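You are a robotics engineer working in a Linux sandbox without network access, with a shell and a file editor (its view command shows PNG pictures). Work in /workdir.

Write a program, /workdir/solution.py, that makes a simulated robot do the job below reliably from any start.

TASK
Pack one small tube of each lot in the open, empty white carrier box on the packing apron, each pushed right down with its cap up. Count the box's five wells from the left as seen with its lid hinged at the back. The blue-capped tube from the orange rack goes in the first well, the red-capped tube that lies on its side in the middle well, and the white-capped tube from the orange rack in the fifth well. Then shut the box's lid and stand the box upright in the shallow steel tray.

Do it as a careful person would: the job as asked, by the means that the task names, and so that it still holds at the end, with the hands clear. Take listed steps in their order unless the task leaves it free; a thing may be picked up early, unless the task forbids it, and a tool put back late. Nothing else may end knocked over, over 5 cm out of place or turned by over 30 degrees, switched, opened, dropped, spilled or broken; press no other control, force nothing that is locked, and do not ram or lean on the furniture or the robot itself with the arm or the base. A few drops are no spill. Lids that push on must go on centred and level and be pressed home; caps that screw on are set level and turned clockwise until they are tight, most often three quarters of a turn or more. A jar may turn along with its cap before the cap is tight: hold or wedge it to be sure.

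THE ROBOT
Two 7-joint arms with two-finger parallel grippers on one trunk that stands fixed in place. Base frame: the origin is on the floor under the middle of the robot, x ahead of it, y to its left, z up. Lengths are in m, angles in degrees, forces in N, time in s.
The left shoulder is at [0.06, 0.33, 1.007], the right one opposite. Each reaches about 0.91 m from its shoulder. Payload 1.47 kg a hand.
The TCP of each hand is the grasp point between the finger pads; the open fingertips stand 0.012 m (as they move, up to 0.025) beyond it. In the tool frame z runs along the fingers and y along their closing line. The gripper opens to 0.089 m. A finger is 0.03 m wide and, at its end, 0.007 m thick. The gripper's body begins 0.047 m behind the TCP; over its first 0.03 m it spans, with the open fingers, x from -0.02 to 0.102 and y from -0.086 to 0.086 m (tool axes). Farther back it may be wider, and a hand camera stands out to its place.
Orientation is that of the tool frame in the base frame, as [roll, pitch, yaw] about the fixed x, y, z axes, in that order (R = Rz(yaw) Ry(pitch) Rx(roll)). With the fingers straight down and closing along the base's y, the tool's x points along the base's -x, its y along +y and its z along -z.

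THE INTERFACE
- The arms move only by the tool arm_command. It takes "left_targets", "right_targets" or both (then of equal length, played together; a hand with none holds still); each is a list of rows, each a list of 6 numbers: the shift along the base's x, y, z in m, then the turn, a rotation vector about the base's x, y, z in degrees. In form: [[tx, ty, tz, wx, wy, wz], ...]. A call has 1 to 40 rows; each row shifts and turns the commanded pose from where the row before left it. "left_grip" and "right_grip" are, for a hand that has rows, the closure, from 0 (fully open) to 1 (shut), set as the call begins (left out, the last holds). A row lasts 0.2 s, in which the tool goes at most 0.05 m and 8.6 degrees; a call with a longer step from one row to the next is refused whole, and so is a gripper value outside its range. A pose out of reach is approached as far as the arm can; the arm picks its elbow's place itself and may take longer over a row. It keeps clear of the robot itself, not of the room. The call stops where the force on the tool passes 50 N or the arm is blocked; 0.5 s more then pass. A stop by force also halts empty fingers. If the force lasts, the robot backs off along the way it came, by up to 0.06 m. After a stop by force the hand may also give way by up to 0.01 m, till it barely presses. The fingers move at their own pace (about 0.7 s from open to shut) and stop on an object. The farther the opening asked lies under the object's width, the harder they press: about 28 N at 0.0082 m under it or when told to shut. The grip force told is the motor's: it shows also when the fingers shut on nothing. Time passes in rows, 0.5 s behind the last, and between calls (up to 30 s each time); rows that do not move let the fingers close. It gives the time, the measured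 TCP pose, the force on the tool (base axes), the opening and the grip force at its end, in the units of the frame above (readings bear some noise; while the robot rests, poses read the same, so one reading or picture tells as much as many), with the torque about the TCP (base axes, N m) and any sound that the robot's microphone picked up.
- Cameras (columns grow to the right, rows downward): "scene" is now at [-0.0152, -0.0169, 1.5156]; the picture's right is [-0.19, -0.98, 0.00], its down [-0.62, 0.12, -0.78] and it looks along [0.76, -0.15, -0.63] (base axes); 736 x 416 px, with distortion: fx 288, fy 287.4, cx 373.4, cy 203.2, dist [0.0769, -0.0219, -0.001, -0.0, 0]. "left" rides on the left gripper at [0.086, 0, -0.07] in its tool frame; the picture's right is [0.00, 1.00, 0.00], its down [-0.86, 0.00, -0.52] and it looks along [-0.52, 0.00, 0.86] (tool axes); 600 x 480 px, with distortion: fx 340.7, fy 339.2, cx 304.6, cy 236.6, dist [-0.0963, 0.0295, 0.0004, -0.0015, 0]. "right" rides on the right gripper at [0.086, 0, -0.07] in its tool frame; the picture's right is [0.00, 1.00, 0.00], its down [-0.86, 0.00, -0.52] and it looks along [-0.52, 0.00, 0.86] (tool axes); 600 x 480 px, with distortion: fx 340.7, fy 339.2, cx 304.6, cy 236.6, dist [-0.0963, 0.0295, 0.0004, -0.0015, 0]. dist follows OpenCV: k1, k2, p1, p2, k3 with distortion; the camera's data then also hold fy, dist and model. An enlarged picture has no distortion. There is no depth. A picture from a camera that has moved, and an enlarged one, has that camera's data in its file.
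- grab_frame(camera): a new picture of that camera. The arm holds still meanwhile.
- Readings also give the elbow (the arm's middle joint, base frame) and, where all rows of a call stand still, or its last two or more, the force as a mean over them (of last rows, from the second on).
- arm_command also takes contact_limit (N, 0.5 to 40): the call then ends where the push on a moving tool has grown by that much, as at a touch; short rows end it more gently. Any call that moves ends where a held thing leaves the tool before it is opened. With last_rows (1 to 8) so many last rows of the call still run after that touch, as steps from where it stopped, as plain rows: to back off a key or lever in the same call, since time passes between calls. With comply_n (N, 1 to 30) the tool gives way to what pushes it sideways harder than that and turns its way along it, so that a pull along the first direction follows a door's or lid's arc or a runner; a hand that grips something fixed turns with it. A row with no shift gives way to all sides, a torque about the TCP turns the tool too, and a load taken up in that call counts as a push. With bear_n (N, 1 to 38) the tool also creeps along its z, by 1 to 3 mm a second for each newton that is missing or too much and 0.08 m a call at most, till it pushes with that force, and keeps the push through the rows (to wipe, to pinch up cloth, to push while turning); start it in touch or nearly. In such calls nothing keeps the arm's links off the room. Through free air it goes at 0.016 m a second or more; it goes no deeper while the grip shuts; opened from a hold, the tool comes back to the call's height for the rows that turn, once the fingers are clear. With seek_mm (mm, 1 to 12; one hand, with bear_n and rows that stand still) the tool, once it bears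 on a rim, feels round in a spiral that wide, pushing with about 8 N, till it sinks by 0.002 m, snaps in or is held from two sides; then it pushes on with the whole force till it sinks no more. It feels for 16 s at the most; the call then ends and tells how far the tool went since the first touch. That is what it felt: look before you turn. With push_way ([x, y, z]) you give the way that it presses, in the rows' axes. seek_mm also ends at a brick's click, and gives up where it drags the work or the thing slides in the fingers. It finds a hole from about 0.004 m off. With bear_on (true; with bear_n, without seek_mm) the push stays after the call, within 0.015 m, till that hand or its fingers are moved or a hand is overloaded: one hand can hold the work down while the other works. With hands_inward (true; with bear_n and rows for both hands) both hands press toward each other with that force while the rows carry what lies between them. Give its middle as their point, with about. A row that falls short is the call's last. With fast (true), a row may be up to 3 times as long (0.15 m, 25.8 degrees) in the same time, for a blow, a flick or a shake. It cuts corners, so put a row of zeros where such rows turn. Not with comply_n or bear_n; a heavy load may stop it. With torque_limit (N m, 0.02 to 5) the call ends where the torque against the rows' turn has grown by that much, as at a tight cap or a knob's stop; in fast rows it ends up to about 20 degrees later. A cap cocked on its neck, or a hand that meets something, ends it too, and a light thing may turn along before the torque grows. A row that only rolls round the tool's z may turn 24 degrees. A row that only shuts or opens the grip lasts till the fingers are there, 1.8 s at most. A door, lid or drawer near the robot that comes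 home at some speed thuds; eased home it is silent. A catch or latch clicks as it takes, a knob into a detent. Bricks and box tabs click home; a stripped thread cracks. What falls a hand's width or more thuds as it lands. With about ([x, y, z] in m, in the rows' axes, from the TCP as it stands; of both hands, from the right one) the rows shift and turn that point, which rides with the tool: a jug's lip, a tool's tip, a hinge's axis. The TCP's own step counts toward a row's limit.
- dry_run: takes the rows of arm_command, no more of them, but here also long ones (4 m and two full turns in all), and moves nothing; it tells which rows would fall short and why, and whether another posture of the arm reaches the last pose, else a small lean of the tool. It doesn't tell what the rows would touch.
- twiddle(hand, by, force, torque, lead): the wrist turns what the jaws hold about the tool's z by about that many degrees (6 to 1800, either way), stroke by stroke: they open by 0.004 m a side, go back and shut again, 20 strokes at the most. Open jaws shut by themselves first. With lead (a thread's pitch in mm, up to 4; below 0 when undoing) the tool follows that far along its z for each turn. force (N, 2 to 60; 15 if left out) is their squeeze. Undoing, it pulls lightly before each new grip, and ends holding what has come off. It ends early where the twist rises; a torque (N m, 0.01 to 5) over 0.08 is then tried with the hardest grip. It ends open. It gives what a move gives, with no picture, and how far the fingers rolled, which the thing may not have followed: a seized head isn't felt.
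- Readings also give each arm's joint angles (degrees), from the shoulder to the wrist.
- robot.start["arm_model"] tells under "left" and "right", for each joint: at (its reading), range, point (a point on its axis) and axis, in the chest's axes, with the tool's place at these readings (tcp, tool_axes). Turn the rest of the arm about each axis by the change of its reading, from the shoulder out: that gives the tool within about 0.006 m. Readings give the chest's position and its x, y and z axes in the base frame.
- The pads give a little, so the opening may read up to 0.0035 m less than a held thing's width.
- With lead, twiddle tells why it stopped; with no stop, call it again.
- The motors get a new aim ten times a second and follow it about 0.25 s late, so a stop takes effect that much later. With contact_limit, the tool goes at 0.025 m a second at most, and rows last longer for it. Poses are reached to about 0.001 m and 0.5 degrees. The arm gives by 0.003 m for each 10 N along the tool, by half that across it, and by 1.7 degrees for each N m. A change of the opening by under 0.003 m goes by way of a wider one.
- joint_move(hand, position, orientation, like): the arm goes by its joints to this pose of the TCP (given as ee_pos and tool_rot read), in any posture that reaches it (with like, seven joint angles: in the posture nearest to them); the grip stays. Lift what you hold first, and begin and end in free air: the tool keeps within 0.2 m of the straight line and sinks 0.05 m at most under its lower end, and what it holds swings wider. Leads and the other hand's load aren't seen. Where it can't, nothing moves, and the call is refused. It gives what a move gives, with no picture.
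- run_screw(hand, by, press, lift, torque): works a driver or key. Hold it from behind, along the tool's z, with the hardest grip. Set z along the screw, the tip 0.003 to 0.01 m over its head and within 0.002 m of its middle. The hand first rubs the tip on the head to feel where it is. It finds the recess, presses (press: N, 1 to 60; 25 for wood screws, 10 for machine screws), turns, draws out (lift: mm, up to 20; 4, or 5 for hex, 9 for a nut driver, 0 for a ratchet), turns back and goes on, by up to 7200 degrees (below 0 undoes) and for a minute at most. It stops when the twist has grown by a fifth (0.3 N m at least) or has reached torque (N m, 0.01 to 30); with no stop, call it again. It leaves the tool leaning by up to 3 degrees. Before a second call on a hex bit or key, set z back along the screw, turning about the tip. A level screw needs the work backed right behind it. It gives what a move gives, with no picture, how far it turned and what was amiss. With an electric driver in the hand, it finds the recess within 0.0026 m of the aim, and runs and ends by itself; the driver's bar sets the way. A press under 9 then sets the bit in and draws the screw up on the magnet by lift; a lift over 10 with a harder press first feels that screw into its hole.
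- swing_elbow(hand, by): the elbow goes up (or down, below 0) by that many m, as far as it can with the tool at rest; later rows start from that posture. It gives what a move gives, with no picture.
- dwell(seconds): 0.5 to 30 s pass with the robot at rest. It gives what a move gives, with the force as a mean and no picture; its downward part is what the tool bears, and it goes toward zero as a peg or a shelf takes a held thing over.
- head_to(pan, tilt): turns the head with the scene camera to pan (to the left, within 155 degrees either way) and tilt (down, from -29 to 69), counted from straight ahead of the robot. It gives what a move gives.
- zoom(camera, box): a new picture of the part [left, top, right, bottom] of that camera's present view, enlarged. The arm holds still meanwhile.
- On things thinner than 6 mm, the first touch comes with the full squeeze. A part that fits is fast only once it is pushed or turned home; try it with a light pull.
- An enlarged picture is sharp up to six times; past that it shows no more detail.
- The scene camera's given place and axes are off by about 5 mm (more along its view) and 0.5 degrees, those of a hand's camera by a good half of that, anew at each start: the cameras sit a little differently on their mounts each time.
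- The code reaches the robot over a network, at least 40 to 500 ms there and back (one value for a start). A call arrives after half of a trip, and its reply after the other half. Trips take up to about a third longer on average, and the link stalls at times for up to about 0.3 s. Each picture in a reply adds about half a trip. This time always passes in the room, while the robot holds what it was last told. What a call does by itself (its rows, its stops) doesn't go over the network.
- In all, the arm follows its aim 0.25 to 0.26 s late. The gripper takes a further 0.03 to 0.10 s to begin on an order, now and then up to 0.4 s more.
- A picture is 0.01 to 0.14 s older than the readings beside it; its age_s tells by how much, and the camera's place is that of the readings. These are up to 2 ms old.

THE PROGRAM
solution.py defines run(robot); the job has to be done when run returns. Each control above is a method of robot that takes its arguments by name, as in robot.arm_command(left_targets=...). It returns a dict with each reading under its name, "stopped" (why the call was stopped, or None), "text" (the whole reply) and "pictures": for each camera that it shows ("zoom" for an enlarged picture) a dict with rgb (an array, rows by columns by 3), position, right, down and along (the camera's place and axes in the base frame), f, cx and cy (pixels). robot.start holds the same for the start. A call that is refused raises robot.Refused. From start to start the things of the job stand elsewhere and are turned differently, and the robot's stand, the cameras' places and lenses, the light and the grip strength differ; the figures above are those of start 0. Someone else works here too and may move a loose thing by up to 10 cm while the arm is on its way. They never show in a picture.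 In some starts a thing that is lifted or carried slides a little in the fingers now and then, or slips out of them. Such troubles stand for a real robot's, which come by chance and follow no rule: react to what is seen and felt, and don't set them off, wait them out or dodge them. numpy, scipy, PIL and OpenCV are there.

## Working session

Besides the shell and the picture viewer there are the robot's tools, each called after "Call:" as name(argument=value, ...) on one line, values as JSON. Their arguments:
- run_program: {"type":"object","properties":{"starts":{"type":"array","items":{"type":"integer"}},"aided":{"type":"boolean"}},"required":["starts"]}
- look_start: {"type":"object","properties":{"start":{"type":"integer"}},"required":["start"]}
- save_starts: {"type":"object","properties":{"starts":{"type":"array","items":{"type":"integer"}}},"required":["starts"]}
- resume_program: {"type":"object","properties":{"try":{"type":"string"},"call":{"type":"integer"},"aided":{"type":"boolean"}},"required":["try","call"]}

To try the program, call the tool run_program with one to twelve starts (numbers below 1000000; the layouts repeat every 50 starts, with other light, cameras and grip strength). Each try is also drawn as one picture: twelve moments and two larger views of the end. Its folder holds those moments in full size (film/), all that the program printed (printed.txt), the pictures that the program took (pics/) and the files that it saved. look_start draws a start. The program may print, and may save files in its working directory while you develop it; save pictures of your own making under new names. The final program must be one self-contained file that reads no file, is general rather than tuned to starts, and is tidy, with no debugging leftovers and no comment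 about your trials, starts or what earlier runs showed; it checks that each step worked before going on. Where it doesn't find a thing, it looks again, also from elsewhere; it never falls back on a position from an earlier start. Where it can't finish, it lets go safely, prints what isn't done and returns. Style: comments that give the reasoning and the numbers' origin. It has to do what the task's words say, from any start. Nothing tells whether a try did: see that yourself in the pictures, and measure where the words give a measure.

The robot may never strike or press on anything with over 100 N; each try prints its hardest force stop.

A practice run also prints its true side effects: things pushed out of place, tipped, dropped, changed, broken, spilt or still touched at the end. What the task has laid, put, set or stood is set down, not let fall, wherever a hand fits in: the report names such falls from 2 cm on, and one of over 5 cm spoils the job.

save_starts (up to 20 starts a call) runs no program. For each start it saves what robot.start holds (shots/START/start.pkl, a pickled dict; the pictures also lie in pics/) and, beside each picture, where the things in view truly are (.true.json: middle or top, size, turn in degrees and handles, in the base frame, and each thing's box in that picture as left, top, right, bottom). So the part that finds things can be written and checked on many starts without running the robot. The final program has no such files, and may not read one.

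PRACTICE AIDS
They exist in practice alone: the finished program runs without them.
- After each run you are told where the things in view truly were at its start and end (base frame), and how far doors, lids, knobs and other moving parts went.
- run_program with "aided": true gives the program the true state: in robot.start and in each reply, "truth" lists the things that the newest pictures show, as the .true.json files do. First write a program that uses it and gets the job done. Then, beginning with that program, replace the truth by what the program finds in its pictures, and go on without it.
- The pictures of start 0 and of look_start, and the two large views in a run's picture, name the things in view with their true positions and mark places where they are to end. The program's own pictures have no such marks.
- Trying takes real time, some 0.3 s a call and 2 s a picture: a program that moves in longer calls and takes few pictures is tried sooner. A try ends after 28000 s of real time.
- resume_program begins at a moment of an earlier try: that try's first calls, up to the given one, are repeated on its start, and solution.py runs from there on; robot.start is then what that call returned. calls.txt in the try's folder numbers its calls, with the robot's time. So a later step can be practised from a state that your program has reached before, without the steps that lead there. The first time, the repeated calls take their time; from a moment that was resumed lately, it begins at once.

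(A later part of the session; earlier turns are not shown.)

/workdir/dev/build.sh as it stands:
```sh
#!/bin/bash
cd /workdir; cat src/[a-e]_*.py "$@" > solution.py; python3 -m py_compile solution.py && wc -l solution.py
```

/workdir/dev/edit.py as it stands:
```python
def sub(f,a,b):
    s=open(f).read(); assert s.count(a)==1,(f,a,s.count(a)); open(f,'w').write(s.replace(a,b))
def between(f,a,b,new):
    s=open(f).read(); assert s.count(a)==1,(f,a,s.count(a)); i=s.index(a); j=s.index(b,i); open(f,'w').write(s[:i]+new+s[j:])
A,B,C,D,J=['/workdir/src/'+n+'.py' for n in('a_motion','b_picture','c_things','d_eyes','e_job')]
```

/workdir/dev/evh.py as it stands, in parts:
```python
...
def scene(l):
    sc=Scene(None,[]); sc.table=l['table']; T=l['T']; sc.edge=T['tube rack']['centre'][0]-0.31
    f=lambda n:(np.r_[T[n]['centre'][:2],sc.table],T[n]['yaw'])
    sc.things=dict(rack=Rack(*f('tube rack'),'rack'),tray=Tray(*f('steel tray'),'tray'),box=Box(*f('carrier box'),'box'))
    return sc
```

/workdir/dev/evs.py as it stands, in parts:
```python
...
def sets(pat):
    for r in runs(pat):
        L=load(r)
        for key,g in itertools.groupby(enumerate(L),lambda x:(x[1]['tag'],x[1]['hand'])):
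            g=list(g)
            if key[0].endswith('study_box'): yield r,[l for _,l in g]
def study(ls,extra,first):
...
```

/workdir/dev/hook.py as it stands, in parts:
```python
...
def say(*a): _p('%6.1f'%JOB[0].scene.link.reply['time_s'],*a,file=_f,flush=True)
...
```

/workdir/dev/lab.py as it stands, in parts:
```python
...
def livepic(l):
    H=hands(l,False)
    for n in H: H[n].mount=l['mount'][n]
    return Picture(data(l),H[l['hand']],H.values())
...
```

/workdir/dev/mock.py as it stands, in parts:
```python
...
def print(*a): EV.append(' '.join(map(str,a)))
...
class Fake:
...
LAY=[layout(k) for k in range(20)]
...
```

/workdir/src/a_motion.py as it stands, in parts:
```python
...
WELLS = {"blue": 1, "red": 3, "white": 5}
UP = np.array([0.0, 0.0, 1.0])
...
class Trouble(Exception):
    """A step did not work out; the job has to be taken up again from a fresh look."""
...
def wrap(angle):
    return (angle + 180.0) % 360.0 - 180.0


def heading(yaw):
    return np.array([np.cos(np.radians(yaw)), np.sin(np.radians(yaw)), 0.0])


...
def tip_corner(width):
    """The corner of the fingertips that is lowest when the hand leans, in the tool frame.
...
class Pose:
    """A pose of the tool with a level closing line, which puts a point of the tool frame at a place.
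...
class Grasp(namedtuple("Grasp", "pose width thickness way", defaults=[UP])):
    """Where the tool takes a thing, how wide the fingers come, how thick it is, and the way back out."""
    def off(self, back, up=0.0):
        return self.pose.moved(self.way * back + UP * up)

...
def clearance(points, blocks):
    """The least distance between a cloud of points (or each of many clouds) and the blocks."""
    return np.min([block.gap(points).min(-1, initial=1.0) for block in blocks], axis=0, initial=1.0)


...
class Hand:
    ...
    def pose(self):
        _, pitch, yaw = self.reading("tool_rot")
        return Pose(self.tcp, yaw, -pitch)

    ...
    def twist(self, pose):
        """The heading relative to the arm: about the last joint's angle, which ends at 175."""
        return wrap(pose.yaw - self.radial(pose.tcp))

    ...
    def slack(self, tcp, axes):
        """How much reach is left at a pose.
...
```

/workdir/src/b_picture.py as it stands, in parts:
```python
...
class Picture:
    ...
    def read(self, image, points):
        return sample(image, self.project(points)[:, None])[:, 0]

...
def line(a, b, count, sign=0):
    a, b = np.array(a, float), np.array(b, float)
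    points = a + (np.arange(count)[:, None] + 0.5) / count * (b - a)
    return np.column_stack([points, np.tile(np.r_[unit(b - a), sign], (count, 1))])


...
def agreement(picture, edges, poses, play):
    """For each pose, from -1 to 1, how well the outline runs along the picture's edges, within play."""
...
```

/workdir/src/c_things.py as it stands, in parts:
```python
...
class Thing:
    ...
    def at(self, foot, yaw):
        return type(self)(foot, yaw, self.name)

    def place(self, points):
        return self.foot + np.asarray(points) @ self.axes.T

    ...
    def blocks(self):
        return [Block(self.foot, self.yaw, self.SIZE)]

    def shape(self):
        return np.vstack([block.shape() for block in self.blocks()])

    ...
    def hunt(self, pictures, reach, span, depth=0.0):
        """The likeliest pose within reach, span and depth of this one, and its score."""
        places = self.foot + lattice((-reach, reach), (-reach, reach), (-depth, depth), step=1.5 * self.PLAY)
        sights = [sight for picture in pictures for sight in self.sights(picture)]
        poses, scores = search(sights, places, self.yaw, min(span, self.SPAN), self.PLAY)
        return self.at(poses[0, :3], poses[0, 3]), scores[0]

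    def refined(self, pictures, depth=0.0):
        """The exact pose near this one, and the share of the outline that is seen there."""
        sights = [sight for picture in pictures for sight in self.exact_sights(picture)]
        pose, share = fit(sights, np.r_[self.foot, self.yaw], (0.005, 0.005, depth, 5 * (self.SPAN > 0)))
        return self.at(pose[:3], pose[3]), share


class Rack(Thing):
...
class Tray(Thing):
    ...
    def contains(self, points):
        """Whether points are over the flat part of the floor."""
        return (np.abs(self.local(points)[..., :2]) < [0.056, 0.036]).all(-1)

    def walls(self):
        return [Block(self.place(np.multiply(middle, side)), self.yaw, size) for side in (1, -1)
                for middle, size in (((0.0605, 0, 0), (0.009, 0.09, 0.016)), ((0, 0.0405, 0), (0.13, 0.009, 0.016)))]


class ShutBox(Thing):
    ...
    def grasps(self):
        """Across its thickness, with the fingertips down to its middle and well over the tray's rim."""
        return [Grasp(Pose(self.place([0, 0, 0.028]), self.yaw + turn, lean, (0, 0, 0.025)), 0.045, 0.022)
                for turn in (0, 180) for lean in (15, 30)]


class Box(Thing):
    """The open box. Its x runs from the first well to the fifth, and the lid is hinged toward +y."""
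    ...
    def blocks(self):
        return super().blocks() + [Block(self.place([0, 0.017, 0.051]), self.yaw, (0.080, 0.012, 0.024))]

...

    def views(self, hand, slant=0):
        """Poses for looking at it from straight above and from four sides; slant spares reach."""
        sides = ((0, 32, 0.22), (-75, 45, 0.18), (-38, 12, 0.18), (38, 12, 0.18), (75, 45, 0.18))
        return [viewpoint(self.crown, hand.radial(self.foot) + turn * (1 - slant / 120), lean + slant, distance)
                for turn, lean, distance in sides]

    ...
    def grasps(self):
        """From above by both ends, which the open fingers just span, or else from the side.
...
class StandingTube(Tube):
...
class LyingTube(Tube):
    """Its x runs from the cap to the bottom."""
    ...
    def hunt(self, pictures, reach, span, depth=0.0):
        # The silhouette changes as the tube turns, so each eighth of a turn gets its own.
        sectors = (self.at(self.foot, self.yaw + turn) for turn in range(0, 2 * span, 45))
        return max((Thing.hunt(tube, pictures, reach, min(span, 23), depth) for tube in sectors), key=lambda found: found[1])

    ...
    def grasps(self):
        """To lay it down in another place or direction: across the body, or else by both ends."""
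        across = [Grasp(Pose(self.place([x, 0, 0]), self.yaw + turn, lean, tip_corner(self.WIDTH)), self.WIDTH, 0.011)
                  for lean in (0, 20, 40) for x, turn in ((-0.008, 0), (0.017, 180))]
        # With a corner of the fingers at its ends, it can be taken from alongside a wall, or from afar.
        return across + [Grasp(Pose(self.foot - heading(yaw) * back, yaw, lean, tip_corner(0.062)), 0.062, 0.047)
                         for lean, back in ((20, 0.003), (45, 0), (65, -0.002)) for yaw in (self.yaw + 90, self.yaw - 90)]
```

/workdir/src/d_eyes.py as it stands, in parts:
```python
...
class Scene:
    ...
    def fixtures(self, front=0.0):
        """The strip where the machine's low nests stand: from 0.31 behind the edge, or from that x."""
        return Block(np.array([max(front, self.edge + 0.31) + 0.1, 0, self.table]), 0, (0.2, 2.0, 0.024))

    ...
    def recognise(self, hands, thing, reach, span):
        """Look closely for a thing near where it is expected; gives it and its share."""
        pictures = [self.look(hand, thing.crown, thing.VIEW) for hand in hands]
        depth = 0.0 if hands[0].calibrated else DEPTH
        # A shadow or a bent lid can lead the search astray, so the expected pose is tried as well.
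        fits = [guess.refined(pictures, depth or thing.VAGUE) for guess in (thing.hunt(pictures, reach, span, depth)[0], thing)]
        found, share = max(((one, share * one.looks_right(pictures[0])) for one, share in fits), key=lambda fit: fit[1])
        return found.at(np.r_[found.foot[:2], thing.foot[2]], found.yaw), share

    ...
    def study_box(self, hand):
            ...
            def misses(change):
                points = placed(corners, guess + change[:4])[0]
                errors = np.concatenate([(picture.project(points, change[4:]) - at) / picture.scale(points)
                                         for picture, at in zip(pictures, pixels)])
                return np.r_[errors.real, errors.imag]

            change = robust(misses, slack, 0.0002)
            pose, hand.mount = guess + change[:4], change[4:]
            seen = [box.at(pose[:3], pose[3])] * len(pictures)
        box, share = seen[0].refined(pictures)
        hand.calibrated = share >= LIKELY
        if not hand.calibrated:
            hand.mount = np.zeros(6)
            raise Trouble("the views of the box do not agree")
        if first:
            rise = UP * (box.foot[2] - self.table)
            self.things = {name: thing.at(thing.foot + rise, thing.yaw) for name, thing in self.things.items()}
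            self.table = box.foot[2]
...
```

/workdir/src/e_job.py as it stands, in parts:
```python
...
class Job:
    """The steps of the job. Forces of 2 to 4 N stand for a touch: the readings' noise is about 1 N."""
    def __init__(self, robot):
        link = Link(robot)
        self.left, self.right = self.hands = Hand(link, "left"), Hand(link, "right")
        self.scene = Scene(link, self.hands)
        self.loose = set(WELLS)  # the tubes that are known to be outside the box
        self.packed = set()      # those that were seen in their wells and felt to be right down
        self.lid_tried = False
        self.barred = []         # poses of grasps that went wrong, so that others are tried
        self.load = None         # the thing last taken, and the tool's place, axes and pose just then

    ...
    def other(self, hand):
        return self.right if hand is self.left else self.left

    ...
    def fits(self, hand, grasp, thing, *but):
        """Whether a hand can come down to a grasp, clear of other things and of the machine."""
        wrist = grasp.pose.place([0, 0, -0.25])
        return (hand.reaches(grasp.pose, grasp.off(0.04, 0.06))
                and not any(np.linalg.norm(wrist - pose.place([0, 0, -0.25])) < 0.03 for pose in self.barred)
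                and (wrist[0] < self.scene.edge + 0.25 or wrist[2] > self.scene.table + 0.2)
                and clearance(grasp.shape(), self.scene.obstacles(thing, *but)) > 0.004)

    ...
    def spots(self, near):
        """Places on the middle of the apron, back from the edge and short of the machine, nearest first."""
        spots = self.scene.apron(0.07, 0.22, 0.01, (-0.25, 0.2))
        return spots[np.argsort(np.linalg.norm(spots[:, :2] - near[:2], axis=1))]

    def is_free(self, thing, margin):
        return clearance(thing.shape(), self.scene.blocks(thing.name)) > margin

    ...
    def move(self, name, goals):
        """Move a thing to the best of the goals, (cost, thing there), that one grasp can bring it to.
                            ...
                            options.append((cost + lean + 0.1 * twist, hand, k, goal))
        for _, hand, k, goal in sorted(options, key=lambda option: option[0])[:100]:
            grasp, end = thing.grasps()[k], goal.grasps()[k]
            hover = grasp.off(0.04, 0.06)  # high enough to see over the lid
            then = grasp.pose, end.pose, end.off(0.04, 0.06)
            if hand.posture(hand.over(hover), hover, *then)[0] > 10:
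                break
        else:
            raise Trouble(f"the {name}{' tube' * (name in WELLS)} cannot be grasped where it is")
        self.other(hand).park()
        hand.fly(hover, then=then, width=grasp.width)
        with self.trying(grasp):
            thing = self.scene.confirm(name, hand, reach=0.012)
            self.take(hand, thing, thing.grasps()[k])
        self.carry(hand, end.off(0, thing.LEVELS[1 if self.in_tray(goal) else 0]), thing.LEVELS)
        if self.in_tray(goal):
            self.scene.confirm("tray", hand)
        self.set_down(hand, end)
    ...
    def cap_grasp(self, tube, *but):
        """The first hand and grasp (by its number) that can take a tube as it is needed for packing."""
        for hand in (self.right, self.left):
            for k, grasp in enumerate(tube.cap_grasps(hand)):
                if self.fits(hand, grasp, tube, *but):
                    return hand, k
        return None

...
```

```bash
cd /workdir; cat > /tmp/e1.py <<'EOF'
exec(open('/workdir/dev/edit.py').read())
sub(C,'''    def views(self, hand, slant=0):''','''    def lid_seen(self, pictures):
        """How well the fold between lid and flap shows behind the hinge, however far the lid is bent back."""
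        angles = np.radians(np.arange(112, 153, 2))  # it rests at 120; the lid is 0.0221 deep
        folds = self.place([0, 0.0106, 0.051] + 0.0221 * np.column_stack([0 * angles, -np.cos(angles), np.sin(angles)]))
        poses, fold = np.column_stack([folds, np.full(len(folds), self.yaw)]), line((0.04, 0, 0), (-0.04, 0, 0), 16)
        return np.mean([agreement(picture, fold, poses, 0.001) for picture in pictures], axis=0).max()

    def views(self, hand, slant=0):''')
sub(D,'''            seen = [box.at(pose[:3], pose[3])] * len(pictures)
''','''            # A bent lid misleads the vote. Its fold scores over 0.5 on its own side, under 0.2 on the other.
            box, reverse = (box.at(pose[:3], pose[3] + flip) for flip in (0, 180))
            seen = [reverse if reverse.lid_seen(pictures) > box.lid_seen(pictures) + 0.2 else box] * len(pictures)
''')
EOF
python3 /tmp/e1.py; cat dev/evs.py | head -40; cat dev/data.py
```

```text
exec(open('/workdir/dev/lab.py').read())
exec(compile(open('/workdir/src/d_eyes.py').read(),'d','exec'))
import itertools
def sets(pat):
    for r in runs(pat):
        L=load(r)
        for key,g in itertools.groupby(enumerate(L),lambda x:(x[1]['tag'],x[1]['hand'])):
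            g=list(g)
            if key[0].endswith('study_box'): yield r,[l for _,l in g]
def study(ls,extra,first):
    l=ls[0]; H=hands(l,False); hand=H[l['hand']]
    P=[]
    for l in ls:
        Hl=hands(l,False); d=data(l); A=np.column_stack([d['right'],d['down'],d['along']])
        p=Picture(d,Hl[l['hand']],Hl.values()); p.hand=hand
        p.given_at=p.given_at-A@extra
        P.append(p)
    s=Scene(None,list(H.values())); b=ls[0]['things']['box']; s.things={'box':Box(b[1]+np.r_[rng.normal(0,0.002,2),0],b[2],'box')}
    s.table=ls[0]['table']
    for h in H.values(): h.calibrated=(h is not hand and not first)
    it=iter(P); s.look=lambda *a:next(it); hand.fly=lambda *a,**k:None; n=[0]
    def reaches(v):
        n[0]+=1; return (n[0]-1)//4<len(P)
    hand.reaches=reaches
    s.study_box(hand)
    return s,hand,s.things['box'].refined(P)[1]
rng=np.random.default_rng(int(sys.argv[2]))
for r,ls in sets(sys.argv[1]):
    first=not np.any([m.any() for m in ls[0]['mount'].values()])
    T=ls[-1]['T']['carrier box']; out=''; m0=None
    for k in range(2):
        extra=np.zeros(3) if k==0 else np.r_[rng.normal(0,0.003,2),rng.choice([-1,1])*rng.uniform(0.009,0.013)-m0[2]]
        t=time.time()
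        try:
            s,h,share=study(ls,extra,first)
            if k==0: m0=h.mount.copy()
            out+=f" | m {1000*(h.mount[:3]-extra)} e {1000*(s.things['box'].foot[:2]-T['centre'][:2])} T {1000*(s.table-.82):.1f} s {share:.2f} {time.time()-t:.0f}s"
        except Trouble as e:
            out+=' | '+str(e)
            if k==0: m0=np.zeros(6)
import pickle,glob,cv2,numpy as np,os,sys
sys.path.insert(0,'/workdir')
def load(run):
    d=glob.glob(f'/workdir/runs/{run}')[0]
    L=pickle.load(open(d+'/log.pkl','rb'))
    fs=[f for f in sorted(glob.glob(d+'/pics/*.png'),key=lambda f:int(os.path.basename(f).split('_')[0])) if not os.path.basename(f).startswith('000_')]
    assert len(fs)==len(L),(len(fs),len(L))
    for l,f in zip(L,fs): l['file']=f; l['run']=os.path.basename(d)
    return L
def data(l):
    return dict(l['cam'],rgb=cv2.imread(l['file'])[...,::-1])
def runs(pat): return sorted(os.path.basename(d) for d in glob.glob('/workdir/runs/'+pat) if os.path.exists(d+'/log.pkl'))
def sheet(ims,cols,out='/tmp/m.png',width=1800):
    H=max(i.shape[0] for i in ims); W=max(i.shape[1] for i in ims); rows=(len(ims)+cols-1)//cols
    M=np.zeros((rows*H,cols*W,3),np.uint8)
    for k,i in enumerate(ims):
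        r,c=divmod(k,cols); M[r*H:r*H+i.shape[0],c*W:c*W+i.shape[1]]=i if i.ndim==3 else i[...,None]
    s=min(1,width/M.shape[1])
    if s<1: M=cv2.resize(M,None,fx=s,fy=s,interpolation=cv2.INTER_AREA)
    cv2.imwrite(out,M[...,::-1])
def label(im,t):
    im=np.ascontiguousarray(im).copy(); cv2.putText(im,t,(4,20),0,0.65,(0,255,0),2); return im
if __name__=='__main__':
    import re
    ims=[label(data(l)['rgb'],l['run'][:3]+'/'+l['run'][9:]+' '+l['tag']+' '+os.path.basename(l['file'])[:3]) for r in runs(sys.argv[1]) for l in load(r) if re.fullmatch(sys.argv[2],l['tag'])]
    a=int(sys.argv[4]) if len(sys.argv)>4 else 0; n=int(sys.argv[5]) if len(sys.argv)>5 else 16
    print(len(ims)); sheet(ims[a:a+n],int(sys.argv[3]))
```

```bash
cd /workdir; cat > dev/evl.py <<'EOF'
exec(open('/workdir/dev/evs.py').read().split("rng=np.random")[0])
rng=np.random.default_rng(1)
for pat in sys.argv[1].split(','):
  for r,ls in sets(pat):
    if len(ls)>5: ls=ls[:5]
    first=not np.any([m.any() for m in ls[0]['mount'].values()])
    T=ls[-1]['T']['carrier box']
    try:
        s,h,share=study(ls,np.zeros(3),first); b=s.things['box']
        P=[]
        for l in ls:
            p=livepic(l); p.hand=h; P.append(p)
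        a,c=b.lid_seen(P),b.at(b.foot,b.yaw+180).lid_seen(P)
        dy=wrap(b.yaw-T['yaw']); e=1000*np.linalg.norm(b.foot[:2]-T['centre'][:2])
        if a<0.55 or c>0.2 or abs(dy)>2 or e>2 or '-v' in sys.argv: print(r,ls[0]['hand'],f'dyaw {dy:.1f} e {e:.1f} share {share:.2f} lid {a:.2f} {c:.2f}',np.round(T['centre'],3),b.foot,flush=True)
    except Trouble as e: print(r,e)
print('end')
EOF
(timeout 550 python3 dev/evl.py '026_start50,030_start111' -v > /tmp/l1.txt 2>&1 &) ; timeout 550 python3 dev/evl.py '028*,029*'; cat /tmp/l1.txt
```

```text
026_start50 left dyaw 177.2 e 113.2 share 1.00 lid 0.64 0.22 [0.63 0.09 0.64] [0.72 0.16 0.82]
026_start50 right dyaw 3.2 e 139.2 share 0.98 lid 0.75 0.07 [0.63 0.09 0.64] [ 0.68 -0.04  0.82]
030_start111 left dyaw -0.3 e 0.3 share 1.00 lid 0.59 0.16 [0.65 0.05 0.84] [0.65 0.05 0.82]
030_start111 right dyaw -0.1 e 0.6 share 1.00 lid 0.57 0.07 [0.64 0.04 0.84] [0.64 0.04 0.82]
030_start111 left dyaw -0.0 e 0.5 share 1.00 lid 0.65 0.06 [0.64 0.04 0.84] [0.64 0.04 0.82]
030_start111 left dyaw -0.3 e 0.7 share 0.96 lid 0.65 0.06 [0.64 0.04 0.84] [0.64 0.04 0.82]
030_start111 left dyaw -0.3 e 0.8 share 1.00 lid 0.64 0.06 [0.64 0.04 0.84] [0.64 0.04 0.82]
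030_start111 left dyaw -0.0 e 0.1 share 1.00 lid 0.65 0.07 [0.64 0.04 0.84] [0.64 0.04 0.82]
030_start111 right dyaw 0.1 e 0.8 share 1.00 lid 0.59 0.10 [ 0.64 -0.07  0.84] [ 0.64 -0.07  0.82]
030_start111 left dyaw 0.1 e 0.8 share 1.00 lid 0.65 0.06 [0.64 0.04 0.84] [0.64 0.04 0.82]
030_start111 left dyaw 0.1 e 0.8 share 1.00 lid 0.64 0.06 [0.64 0.04 0.84] [0.64 0.04 0.82]
end
```

```bash
cd /workdir; cat > dev/why2.py <<'EOF'
import sys
sys.argv=['x','-v']
exec(open('dev/mock.py').read().split("if __name__")[0])
import builtins; P=builtins.print
R=Fake(); j=Job(R); j.scene.edge=0.51
T=j.scene.things
T.update(rack=Rack([0.82,-0.11,0.82],-90,'rack'),tray=Tray([0.624,-0.178,0.82],51,'tray'),box=Box([0.681,-0.039,0.82],-90,'box'),red=LyingTube([0.703,0.053,0.82],-96,'red'),white=StandingTube([0.807,-0.058,0.823],0,'white'),blue=LyingTube([0.760,-0.109,0.82],-46,'blue'))
t=T['blue']
for k,g in enumerate(t.grasps()):
    for h in j.hands:
        wrist=g.pose.place([0,0,-0.25])
        P(k,h.name,'lean',g.pose.lean,'yaw %.0f'%wrap(g.pose.yaw),'slack %.3f %.3f'%(h.slack(g.pose.tcp,g.pose.axes),h.slack(g.off(0.04,0.06).tcp,g.pose.axes)),'tw %.0f'%h.twist(g.pose),'wrist',(wrist[0] < j.scene.edge + 0.25 or wrist[2] > j.scene.table + 0.2),'clr',{n:round(clearance(g.shape(),x.walls() if n=='tray' else x.blocks()),3) for n,x in T.items() if n!='blue'}, 'fix %.3f'%clearance(g.shape(),[j.scene.fixtures(t.shape()[:,0].max()+0.005)]))
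EOF
python3 dev/why2.py | sed 's/np.float64//g'
```

```text
0 left lean 0.0 yaw -46 slack -0.114 -0.131 tw -14 wrist True clr {'rack': (0.0), 'tray': (0.042), 'box': (0.047), 'red': (0.128), 'white': (0.017)} fix 0.022
0 right lean 0.0 yaw -46 slack -0.019 -0.038 tw -63 wrist True clr {'rack': (0.0), 'tray': (0.042), 'box': (0.047), 'red': (0.128), 'white': (0.017)} fix 0.022
1 left lean 0.0 yaw 134 slack -0.109 -0.127 tw 166 wrist True clr {'rack': (0.0), 'tray': (0.042), 'box': (0.0), 'red': (0.072), 'white': (0.015)} fix 0.024
1 right lean 0.0 yaw 134 slack -0.016 -0.036 tw 117 wrist True clr {'rack': (0.0), 'tray': (0.042), 'box': (0.0), 'red': (0.072), 'white': (0.015)} fix 0.024
2 left lean 20.0 yaw -46 slack -0.024 -0.039 tw -14 wrist True clr {'rack': (0.0), 'tray': (0.04), 'box': (0.019), 'red': (0.11), 'white': (0.015)} fix 0.027
2 right lean 20.0 yaw -46 slack 0.020 0.003 tw -64 wrist True clr {'rack': (0.0), 'tray': (0.04), 'box': (0.019), 'red': (0.11), 'white': (0.015)} fix 0.027
3 left lean 20.0 yaw 134 slack -0.206 -0.223 tw 166 wrist True clr {'rack': (0.0), 'tray': (0.047), 'box': (0.028), 'red': (0.118), 'white': (0.015)} fix 0.016
3 right lean 20.0 yaw 134 slack -0.064 -0.083 tw 117 wrist True clr {'rack': (0.0), 'tray': (0.047), 'box': (0.028), 'red': (0.118), 'white': (0.015)} fix 0.016
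4 left lean 40.0 yaw -46 slack 0.046 0.040 tw -14 wrist True clr {'rack': (0.003), 'tray': (0.037), 'box': (0.0), 'red': (0.07), 'white': (0.017)} fix 0.032
4 right lean 40.0 yaw -46 slack 0.047 0.036 tw -64 wrist True clr {'rack': (0.003), 'tray': (0.037), 'box': (0.0), 'red': (0.07), 'white': (0.017)} fix 0.032
5 left lean 40.0 yaw 134 slack -0.298 -0.312 tw 166 wrist True clr {'rack': (0.0), 'tray': (0.048), 'box': (0.056), 'red': (0.136), 'white': (0.027)} fix 0.007
5 right lean 40.0 yaw 134 slack -0.114 -0.128 tw 118 wrist True clr {'rack': (0.0), 'tray': (0.048), 'box': (0.056), 'red': (0.136), 'white': (0.027)} fix 0.007
6 left lean 20.0 yaw 44 slack -0.090 -0.105 tw 76 wrist True clr {'rack': (0.0), 'tray': (0.06), 'box': (0.0), 'red': (0.093), 'white': (0.042)} fix 0.013
6 right lean 20.0 yaw 44 slack 0.056 0.039 tw 26 wrist True clr {'rack': (0.0), 'tray': (0.06), 'box': (0.0), 'red': (0.093), 'white': (0.042)} fix 0.013
7 left lean 20.0 yaw -136 slack -0.130 -0.146 tw -104 wrist True clr {'rack': (0.0), 'tray': (0.054), 'box': (0.0), 'red': (0.084), 'white': (0.032)} fix 0.012
7 right lean 20.0 yaw -136 slack -0.092 -0.111 tw -153 wrist True clr {'rack': (0.0), 'tray': (0.054), 'box': (0.0), 'red': (0.084), 'white': (0.032)} fix 0.012
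8 left lean 45.0 yaw 44 slack -0.078 -0.086 tw 76 wrist True clr {'rack': (0.0), 'tray': (0.038), 'box': (0.0), 'red': (0.102), 'white': (0.049)} fix 0.018
8 right lean 45.0 yaw 44 slack 0.129 0.125 tw 27 wrist True clr {'rack': (0.0), 'tray': (0.038), 'box': (0.0), 'red': (0.102), 'white': (0.049)} fix 0.018
9 left lean 45.0 yaw -136 slack -0.166 -0.176 tw -104 wrist True clr {'rack': (0.0), 'tray': (0.059), 'box': (0.016), 'red': (0.071), 'white': (0.005)} fix 0.001
9 right lean 45.0 yaw -136 slack -0.194 -0.207 tw -154 wrist True clr {'rack': (0.0), 'tray': (0.059), 'box': (0.016), 'red': (0.071), 'white': (0.005)} fix 0.001
10 left lean 65.0 yaw 44 slack -0.081 -0.080 tw 77 wrist True clr {'rack': (0.0), 'tray': (0.011), 'box': (0.0), 'red': (0.106), 'white': (0.054)} fix 0.024
10 right lean 65.0 yaw 44 slack 0.156 0.164 tw 27 wrist True clr {'rack': (0.0), 'tray': (0.011), 'box': (0.0), 'red': (0.106), 'white': (0.054)} fix 0.024
11 left lean 65.0 yaw -136 slack -0.196 -0.197 tw -105 wrist False clr {'rack': (0.0), 'tray': (0.066), 'box': (0.02), 'red': (0.064), 'white': (0.0)} fix 0.000
11 right lean 65.0 yaw -136 slack -0.262 -0.267 tw -154 wrist False clr {'rack': (0.0), 'tray': (0.066), 'box': (0.02), 'red': (0.064), 'white': (0.0)} fix 0.000
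```

```bash
cd /workdir; cat > dev/grasp_cover.py <<'EOF'
import sys
sys.argv=['x','-v']
exec(open('dev/mock.py').read().split("if __name__")[0])
import builtins; P=builtins.print
R=Fake(); j=Job(R); rng=np.random.default_rng(0)
def base(t): return LyingTube.grasps(t)
def skew(t,angles=(25,-25),w=0.036):
    return [Grasp(Pose(t.place([x,0,0]),t.yaw+turn+a,lean,tip_corner(w)),w,0.011) for a in angles for lean in (20,45) for x,turn in ((-0.012,0),(0.017,180))]
def narrow(t,w=0.022,leans=(20,40,60)):
    return [Grasp(Pose(t.place([x,0,0]),t.yaw+turn,lean,tip_corner(w)),w,0.011) for lean in leans for x,turn in ((-0.016,0),(0.017,180))]
def over(t,w=0.032):   # hand comes from over the tube's body, corner at the far end
    return [Grasp(Pose(t.place([x,0,0]),t.yaw+turn,lean,tip_corner(w)),w,0.011) for lean in (20,40,60) for x,turn in ((0.015,0),(-0.015,180))]
def ends2(t,w=0.056):
    return [Grasp(Pose(t.foot-heading(yaw)*back,yaw,lean,tip_corner(w)),w,0.047) for lean,back in ((20,0.003),(45,0),(65,-0.002)) for yaw in (t.yaw+90,t.yaw-90)]
SETS=dict(skew=skew,skew45=lambda t:skew(t,(45,-45),0.04),narrow=narrow,steep=lambda t:narrow(t,0.032,(45,60)),over=over,ends2=ends2)
bad=[];N=0
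for k in range(20):
    r,(b,t)=LAY[k]; j.scene.edge=e=r[0]-0.193; T=j.scene.things; T.clear()
    T.update(tray=Tray(r+t[0],t[1],'tray'),rack=Rack(r+[0.117,-0.163,0],-90,'rack'),white=StandingTube(r+[0.104,-0.111,0.003],0,'white'))
    a=r+[0.104,-0.189,0]; g=np.array([e+0.14,-0.02,0.82])
    for i in range(150):
        x=LyingTube(np.r_[(a+(g-a)*rng.uniform(0,1))[:2]+rng.normal(0,0.035,2),0.82],rng.uniform(-180,180),'blue')
        if clearance(x.shape(),T['rack'].blocks()+T['tray'].walls())<0.0005 or x.foot[0]>e+0.3: continue
        if T['tray'].contains(x.foot): x=x.at(x.foot+UP*0.004,x.yaw)
        N+=1
        ok=lambda gs:any(j.fits(h,q,x) for q in gs for h in j.hands)
        if j.cap_grasp(x) or ok(base(x)): continue
        res={n:ok(f(x)) for n,f in SETS.items()}; bad.append(res)
        if not any(res.values()): P(k,'e %.2f d %.3f y %.3f z %.3f yaw %.0f rack %.3f tray %.3f'%(e,x.foot[0]-e,x.foot[1]-T['rack'].foot[1],x.foot[2],x.yaw,clearance(x.shape(),T['rack'].blocks()),clearance(x.shape(),T['tray'].walls())))
P(N,len(bad),{n:sum(b[n] for b in bad) for n in SETS},'any',sum(any(b.values()) for b in bad))
import itertools
for c in itertools.combinations(SETS,2): P(c,sum(any(b[n] for n in c) for b in bad))
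EOF
python3 dev/grasp_cover.py | tail -70
```

```text
0 e 0.51 d 0.279 y -0.066 z 0.820 yaw 125 rack 0.001 tray 0.089
1 e 0.46 d 0.265 y -0.023 z 0.820 yaw -113 rack 0.001 tray 0.127
1 e 0.46 d 0.264 y 0.029 z 0.820 yaw 74 rack 0.004 tray 0.172
1 e 0.46 d 0.270 y -0.021 z 0.820 yaw 89 rack 0.005 tray 0.133
3 e 0.51 d 0.264 y 0.033 z 0.820 yaw 101 rack 0.006 tray 0.090
4 e 0.51 d 0.263 y 0.026 z 0.820 yaw -112 rack 0.003 tray 0.148
5 e 0.46 d 0.162 y 0.098 z 0.820 yaw 112 rack 0.105 tray 0.002
5 e 0.46 d 0.278 y 0.092 z 0.820 yaw 32 rack 0.016 tray 0.105
6 e 0.46 d 0.264 y 0.042 z 0.820 yaw -77 rack 0.006 tray 0.175
6 e 0.46 d 0.262 y 0.030 z 0.820 yaw 109 rack 0.005 tray 0.164
6 e 0.46 d 0.265 y -0.044 z 0.820 yaw 77 rack 0.005 tray 0.095
7 e 0.51 d 0.266 y 0.031 z 0.820 yaw 70 rack 0.001 tray 0.122
7 e 0.51 d 0.261 y 0.019 z 0.820 yaw 108 rack 0.007 tray 0.111
8 e 0.46 d 0.263 y 0.000 z 0.820 yaw 117 rack 0.002 tray 0.148
9 e 0.46 d 0.272 y -0.004 z 0.820 yaw -93 rack 0.002 tray 0.142
11 e 0.46 d 0.103 y 0.158 z 0.820 yaw 76 rack 0.189 tray 0.005
11 e 0.46 d 0.280 y 0.074 z 0.820 yaw -141 rack 0.003 tray 0.172
12 e 0.46 d 0.141 y 0.157 z 0.820 yaw 58 rack 0.159 tray 0.002
13 e 0.46 d 0.278 y -0.074 z 0.820 yaw -55 rack 0.003 tray 0.145
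13 e 0.46 d 0.267 y -0.012 z 0.820 yaw 79 rack 0.003 tray 0.176
14 e 0.46 d 0.272 y -0.021 z 0.820 yaw -86 rack 0.001 tray 0.103
14 e 0.46 d 0.266 y 0.024 z 0.820 yaw -83 rack 0.006 tray 0.147
14 e 0.46 d 0.286 y 0.104 z 0.820 yaw -72 rack 0.011 tray 0.228
15 e 0.46 d 0.262 y 0.010 z 0.820 yaw -67 rack 0.004 tray 0.162
16 e 0.41 d 0.264 y -0.008 z 0.820 yaw -70 rack 0.003 tray 0.182
17 e 0.46 d 0.214 y 0.007 z 0.820 yaw -143 rack 0.044 tray 0.002
17 e 0.46 d 0.190 y 0.071 z 0.820 yaw -5 rack 0.068 tray 0.007
17 e 0.46 d 0.269 y 0.051 z 0.820 yaw 94 rack 0.003 tray 0.055
17 e 0.46 d 0.145 y 0.040 z 0.824 yaw 141 rack 0.113 tray 0.005
18 e 0.46 d 0.265 y -0.050 z 0.820 yaw -95 rack 0.007 tray 0.027
18 e 0.46 d 0.266 y -0.044 z 0.820 yaw -79 rack 0.004 tray 0.035
18 e 0.46 d 0.262 y -0.026 z 0.820 yaw 64 rack 0.003 tray 0.031
18 e 0.46 d 0.260 y -0.031 z 0.820 yaw -71 rack 0.007 tray 0.040
19 e 0.41 d 0.295 y 0.099 z 0.820 yaw -104 rack 0.006 tray 0.221
19 e 0.41 d 0.291 y 0.093 z 0.820 yaw 54 rack 0.002 tray 0.213
2267 92 {'skew': 27, 'skew45': 40, 'narrow': 48, 'steep': 41, 'over': 3, 'ends2': 7} any 57
('skew', 'skew45') 40
('skew', 'narrow') 48
('skew', 'steep') 41
('skew', 'over') 29
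('skew', 'ends2') 34
('skew45', 'narrow') 51
('skew45', 'steep') 44
('skew45', 'over') 40
('skew45', 'ends2') 47
('narrow', 'steep') 48
('narrow', 'over') 49
('narrow', 'ends2') 54
('steep', 'over') 42
('steep', 'ends2') 48
('over', 'ends2') 10
```

```bash
cd /workdir; python3 - <<'EOF'
s=open('dev/grasp_cover.py').read()
i=s.index('SETS=dict'); k=s.index('\n',i)
s=s[:i]+'''def n2(t): return [Grasp(Pose(t.place([x,0,0]),t.yaw+turn,lean,tip_corner(w)),w,0.011) for lean,w in ((40,0.022),(60,0.022)) for x,turn in ((-0.016,0),(0.017,180))]
def n3(t): return [Grasp(Pose(t.place([x,0,0]),t.yaw+turn,lean,tip_corner(w)),w,0.011) for lean,w in ((55,0.022),) for x,turn in ((-0.016,0),(0.017,180))]
def ends3(t,w=0.062): return [Grasp(Pose(t.foot-heading(yaw)*back,yaw,lean,tip_corner(w)),w,0.047) for lean,back in ((65,0.002),) for yaw in (t.yaw+90,t.yaw-90)]
def ends4(t,w=0.06): return [Grasp(Pose(t.foot-heading(yaw+a)*back,yaw+a,lean,tip_corner(w)),w,0.047) for lean,back in ((65,0.002),) for yaw in (t.yaw+90,t.yaw-90) for a in (0,12,-12)]
def ends5(t,w=0.06): return [Grasp(Pose(t.foot+heading(yaw)*f,yaw,lean,tip_corner(w)*[-1,1,1]),w,0.047) for lean,f in ((0,0.003),) for yaw in (t.yaw+90,t.yaw-90)]
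SETS=dict(n2=n2,n3=n3,ends3=ends3,ends4=ends4,ends5=ends5)'''+s[k:]
s=s.replace("if not any(res.values()): P(","if 0: P(")
open('dev/grasp_cover.py','w').write(s)
EOF
python3 dev/grasp_cover.py | tail -12; sed -i 's/\*but)) > 0.004)/*but)) > 0.002)/' src/e_job.py;  python3 dev/grasp_cover.py | tail -12; sed -i 's/\*but)) > 0.002)/*but)) > 0.004)/' src/e_job.py; cat dev/slips.py | head -30
```

```text
2267 92 {'n2': 48, 'n3': 43, 'ends3': 19, 'ends4': 50, 'ends5': 14} any 79
('n2', 'n3') 48
('n2', 'ends3') 62
('n2', 'ends4') 74
('n2', 'ends5') 60
('n3', 'ends3') 57
('n3', 'ends4') 70
('n3', 'ends5') 57
('ends3', 'ends4') 50
('ends3', 'ends5') 27
('ends4', 'ends5') 57
2267 67 {'n2': 41, 'n3': 39, 'ends3': 20, 'ends4': 42, 'ends5': 16} any 60
('n2', 'n3') 41
('n2', 'ends3') 50
('n2', 'ends4') 58
('n2', 'ends5') 51
('n3', 'ends3') 49
('n3', 'ends4') 57
('n3', 'ends5') 51
('ends3', 'ends4') 42
('ends3', 'ends5') 26
('ends4', 'ends5') 46
import sys,re; sys.path.insert(0,'/workdir/dev')
from data import *
TN={'blue':'small tube','red':'red-capped old-lot tube','white':'racked small tube','box':'carrier box'}
for r in runs(sys.argv[1]):
    try: L=pickle.load(open(f'/workdir/runs/{r}/log.pkl','rb')); S=open(f'/workdir/runs/{r}/say.txt').read().split('\n')
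    except Exception: continue
    took=None
    for i,ln in enumerate(S):
        m=re.search(r'took (\w+) (\w+) .*lean (-?\d+)',ln)
        if m: took=m; t0=float(ln.split()[0])
        if 'lost what' in ln and took:
            t=float(ln.split()[0]); later=[l for l in L if l['rep']['time_s']>t+5 and 'T' in l]
            if not later: continue
            l=later[min(2,len(later)-1)]; T=l['T'][TN[took[2]]]; B=l['T']['carrier box']
            print(r,took[2],'lean',took[3],'after %.1f'%(t-t0),T['centre'],'tilt',T['tilt'],'from box',np.round(np.subtract(T['centre'][:2],B['centre'][:2]),3),S[i+1].split('>',2)[-1][:40]); took=None
```

```bash
cd /workdir; cat > /tmp/e2.py <<'EOF'
exec(open('/workdir/dev/edit.py').read())
s=open(C).read(); i=s.index('        across = [Grasp(Pose(self.place([x, 0, 0])')
s=s[:i]+'''        across = [Grasp(Pose(self.place([x, 0, 0]), self.yaw + turn, lean, tip_corner(width)), width, 0.011)
                  for lean, width, near_cap in ((0, 0.032, -0.008), (20, 0.032, -0.008), (40, 0.032, -0.008), (55, 0.022, -0.016))
                  for x, turn in ((near_cap, 0), (0.017, 180))]
        # With a corner of the fingers at its ends, it can be taken from alongside a wall, or from
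        # afar. They may come askew by as much as its diagonal is, 12 degrees.
        ways = (20, 0.003, 0), (45, 0, 0), (65, -0.002, 0), (66, 0.001, 0), (67, 0.001, 12), (67, 0.001, -12)
        return across + [Grasp(Pose(self.foot - heading(yaw) * back, yaw, lean, tip_corner(0.062)), 0.062, 0.047)
                         for lean, back, askew in ways for yaw in (self.yaw + askew + 90, self.yaw + askew - 90)]
'''
open(C,'w').write(s)
sub(J,"*but)) > 0.004)","*but)) > self.margin)")
sub(J,"        self.load = None         # the","        self.margin = 0.004      # the room that the fingers leave to other things\n        self.load = None         # the")
sub(J,'''        else:
            raise Trouble(f"the {name}{' tube' * (name in WELLS)} cannot be grasped where it is")''','''        else:
            self.margin = 0.0015  # next time as little as the cameras' error allows
            raise Trouble(f"the {name}{' tube' * (name in WELLS)} cannot be grasped where it is")''')
EOF
python3 /tmp/e2.py; awk 'length>125{print FILENAME": "FNR": "length}' src/*.py; (timeout 570 python3 dev/mock.py 0 20 > /tmp/m1.txt 2>&1 &); timeout 570 python3 dev/mock.py 120 145 -d; sleep 1; cat /tmp/m1.txt
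```

```text
src/c_things.py: 252: 130
src/d_eyes.py: 67: 128
125 ok e=0.46 bL bR rL bR rL rR wR bR | 0.17,-0.11 0.17,0.07 near 0.12 re  {'reach withdraw/park': 2} ['DROP LyingTube red d=0.158 y=-0.017 z=0.820 yaw -149 rack gap 0.104 tray gap 0.154 box gap 0.041'] cpu 14
128 ok e=0.51 bL bR rL rR bR wR bR | 0.15,-0.10 0.17,-0.00 near 0.10 re  {'limit q4 withdraw': 1, 'reach withdraw/park': 2} ['DROP StandingTube red d=0.176 y=0.023 z=0.820 yaw 176 rack gap 0.146 tray gap 0.252 box gap 0.075'] cpu 11
131 ok e=0.46 bL bL bR rL rR rL wR bR | 0.16,-0.16 near 0.11 re  {'limit q4 withdraw': 1, 'reach withdraw/park': 2} ['DROP LyingTube red d=0.169 y=-0.026 z=0.820 yaw -144 rack gap 0.116 tray gap 0.035 box gap 0.075'] cpu 15
24 ok, 0 failed
20 ok, 0 failed
```

```bash
cd /workdir; cat > /tmp/e3.py <<'EOF'
exec(open('/workdir/dev/edit.py').read())
sub(C,'''                  for lean, width, near_cap in ((0, 0.032, -0.008), (20, 0.032, -0.008), (40, 0.032, -0.008), (55, 0.022, -0.016))
                  for x, turn in ((near_cap, 0), (0.017, 180))]''','''                  for lean, width, near_cap in ways for x, turn in ((near_cap, 0), (0.017, 180))]''')
sub(C,'''        across = [Grasp(Pose(self.place([x, 0, 0])''','''        ways = [(lean, self.WIDTH, -0.008) for lean in (0, 20, 40)] + [(55, 0.022, -0.016)]
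        across = [Grasp(Pose(self.place([x, 0, 0])''')
sub(D,'''        fits = [guess.refined(pictures, depth or thing.VAGUE) for guess in (thing.hunt(pictures, reach, span, depth)[0], thing)]
''','''        guesses = thing.hunt(pictures, reach, span, depth)[0], thing
        fits = [guess.refined(pictures, depth or thing.VAGUE) for guess in guesses]
''')
EOF
python3 /tmp/e3.py; awk 'length>120{print FILENAME": "FNR": "length}' src/*.py; cat dev/drops.py; cat > dev/force.py <<'EOF'

# ---- try each last-resort grasp once on the red tube
_g=LyingTube.grasps; ONLY=[None]; TODO=[[6],[7],[14,15],[16,17],[18,19]]
LyingTube.grasps=lambda s:_g(s) if ONLY[0] is None else [_g(s)[k] for k in ONLY[0]]
_pk=Job.pick
def _pick(s,name):
    while TODO and isinstance(s.scene.things.get('red'),LyingTube):
        ONLY[0]=TODO.pop(0); t=s.scene.things['red']; say('FORCE',ONLY[0])
        try:
            goals=[(200*np.linalg.norm(p[:2]-t.foot[:2])+abs(d)*0.1+300*(np.linalg.norm(p[:2]-t.foot[:2])<0.015),t.at(p,t.yaw+d)) for p in s.spots(t.foot)[:60:4] for d in(0,30,-30)]
            s.move('red',[g for g in goals if s.is_free(g[1],0.03)])
        finally: ONLY[0]=None
    return _pk(s,name)
Job.pick=_pick
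EOF
dev/build.sh dev/hook.py dev/force.py
```

```text
src/a_motion.py: 224: 123
src/b_picture.py: 33: 121
src/c_things.py: 241: 125
src/e_job.py: 226: 124

# ---- staged drops at random rows of a carry, to exercise the recovery ----
import os as _os
_rng=np.random.default_rng(int.from_bytes(_os.urandom(4),'little'))
LEFT={'blue':3,'red':2,'white':3,'Box':0,'ShutBox':1}; AT={}
def _plan(s,r,h,t,g,**k):
    key=t.name if isinstance(t,Tube) else type(t).__name__
    AT.clear()
    if LEFT[key] and _sys._getframe(2).f_code.co_name in('pick','move') and not(isinstance(t,Tube) and _sys._getframe(2).f_code.co_name=='move'):
        AT.update(key=key,hand=h,n=int(_rng.integers(2,34 if isinstance(t,Tube) else 22)))
_wrap(Job,'take',_plan)
_send0=Hand.send
def send(s,rows,width=None,touch=None):
    if AT and s is AT['hand'] and s.holds is not None and width is None and touch is None:
        t=JOB[0].load[0]
        if isinstance(t,Tube):
            b=s.place(JOB[0].in_hand(t.ends))[1]+np.cumsum(np.array(rows)[:,:3],0); b[:,2]=JOB[0].scene.table+0.005
            gap=clearance(b[:,None],[x for k in('rack','box','tray') for x in JOB[0].scene.things[k].blocks()])
            hit=_rng.random(len(rows))<np.where(gap<0.001,0.05,np.where(gap<0.045,0.13,0.008))
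            AT['n']=int(hit.argmax()) if hit.any() else 999
        if AT['n']<len(rows):
            n=AT['n']; key=AT['key']; LEFT[key]-=1; AT.clear()
            if n: _send0(s,rows[:n])
            t=JOB[0].load[0]; p=s.place(JOB[0].in_hand(t.ends if isinstance(t,Tube) else t.foot[None]))
            w=s.holds+0.008; s.holds=None
            attempt(_send0,s,rows[n:n+3],w)
            say('DROPPED',key,np.round(p,3).tolist())
            raise Trouble(f'the {s.name} hand lost what it held (staged)')
        AT['n']-=len(rows)
    return _send0(s,rows,width,touch)
Hand.send=send
SAID=[]
def print(*a,_q=print):
    say('PRINT',*a); SAID.append(str(a[0])+(str(len(SAID)) if 'lost' in str(a[0]) else ''))
    e=_sys.exc_info()[1]
    if e is not None: say('   at',' > '.join(f.name for f in _tb.extract_tb(e.__traceback__) if f.name!='g'))
    if e is not None and not isinstance(e,Trouble): say(_tb.format_exc())
    if 'staged' not in SAID[-1]: _p('%.0f'%JOB[0].scene.link.reply['time_s'],str(a[0])[:110])
def run(robot):
    job=Job(robot)
    for _ in range(20):
        if attempt(job.work):
            print('Done',LEFT); return
        if len(SAID)>2 and SAID[-1]==SAID[-2]==SAID[-3] or len(SAID)>1 and 'not found' in SAID[-1] and SAID[-1]==SAID[-2]: break
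        if 0 and 'lost' not in SAID[-1]: break
        job.clear_up()
    print('Not done',LEFT)
1768 solution.py
```

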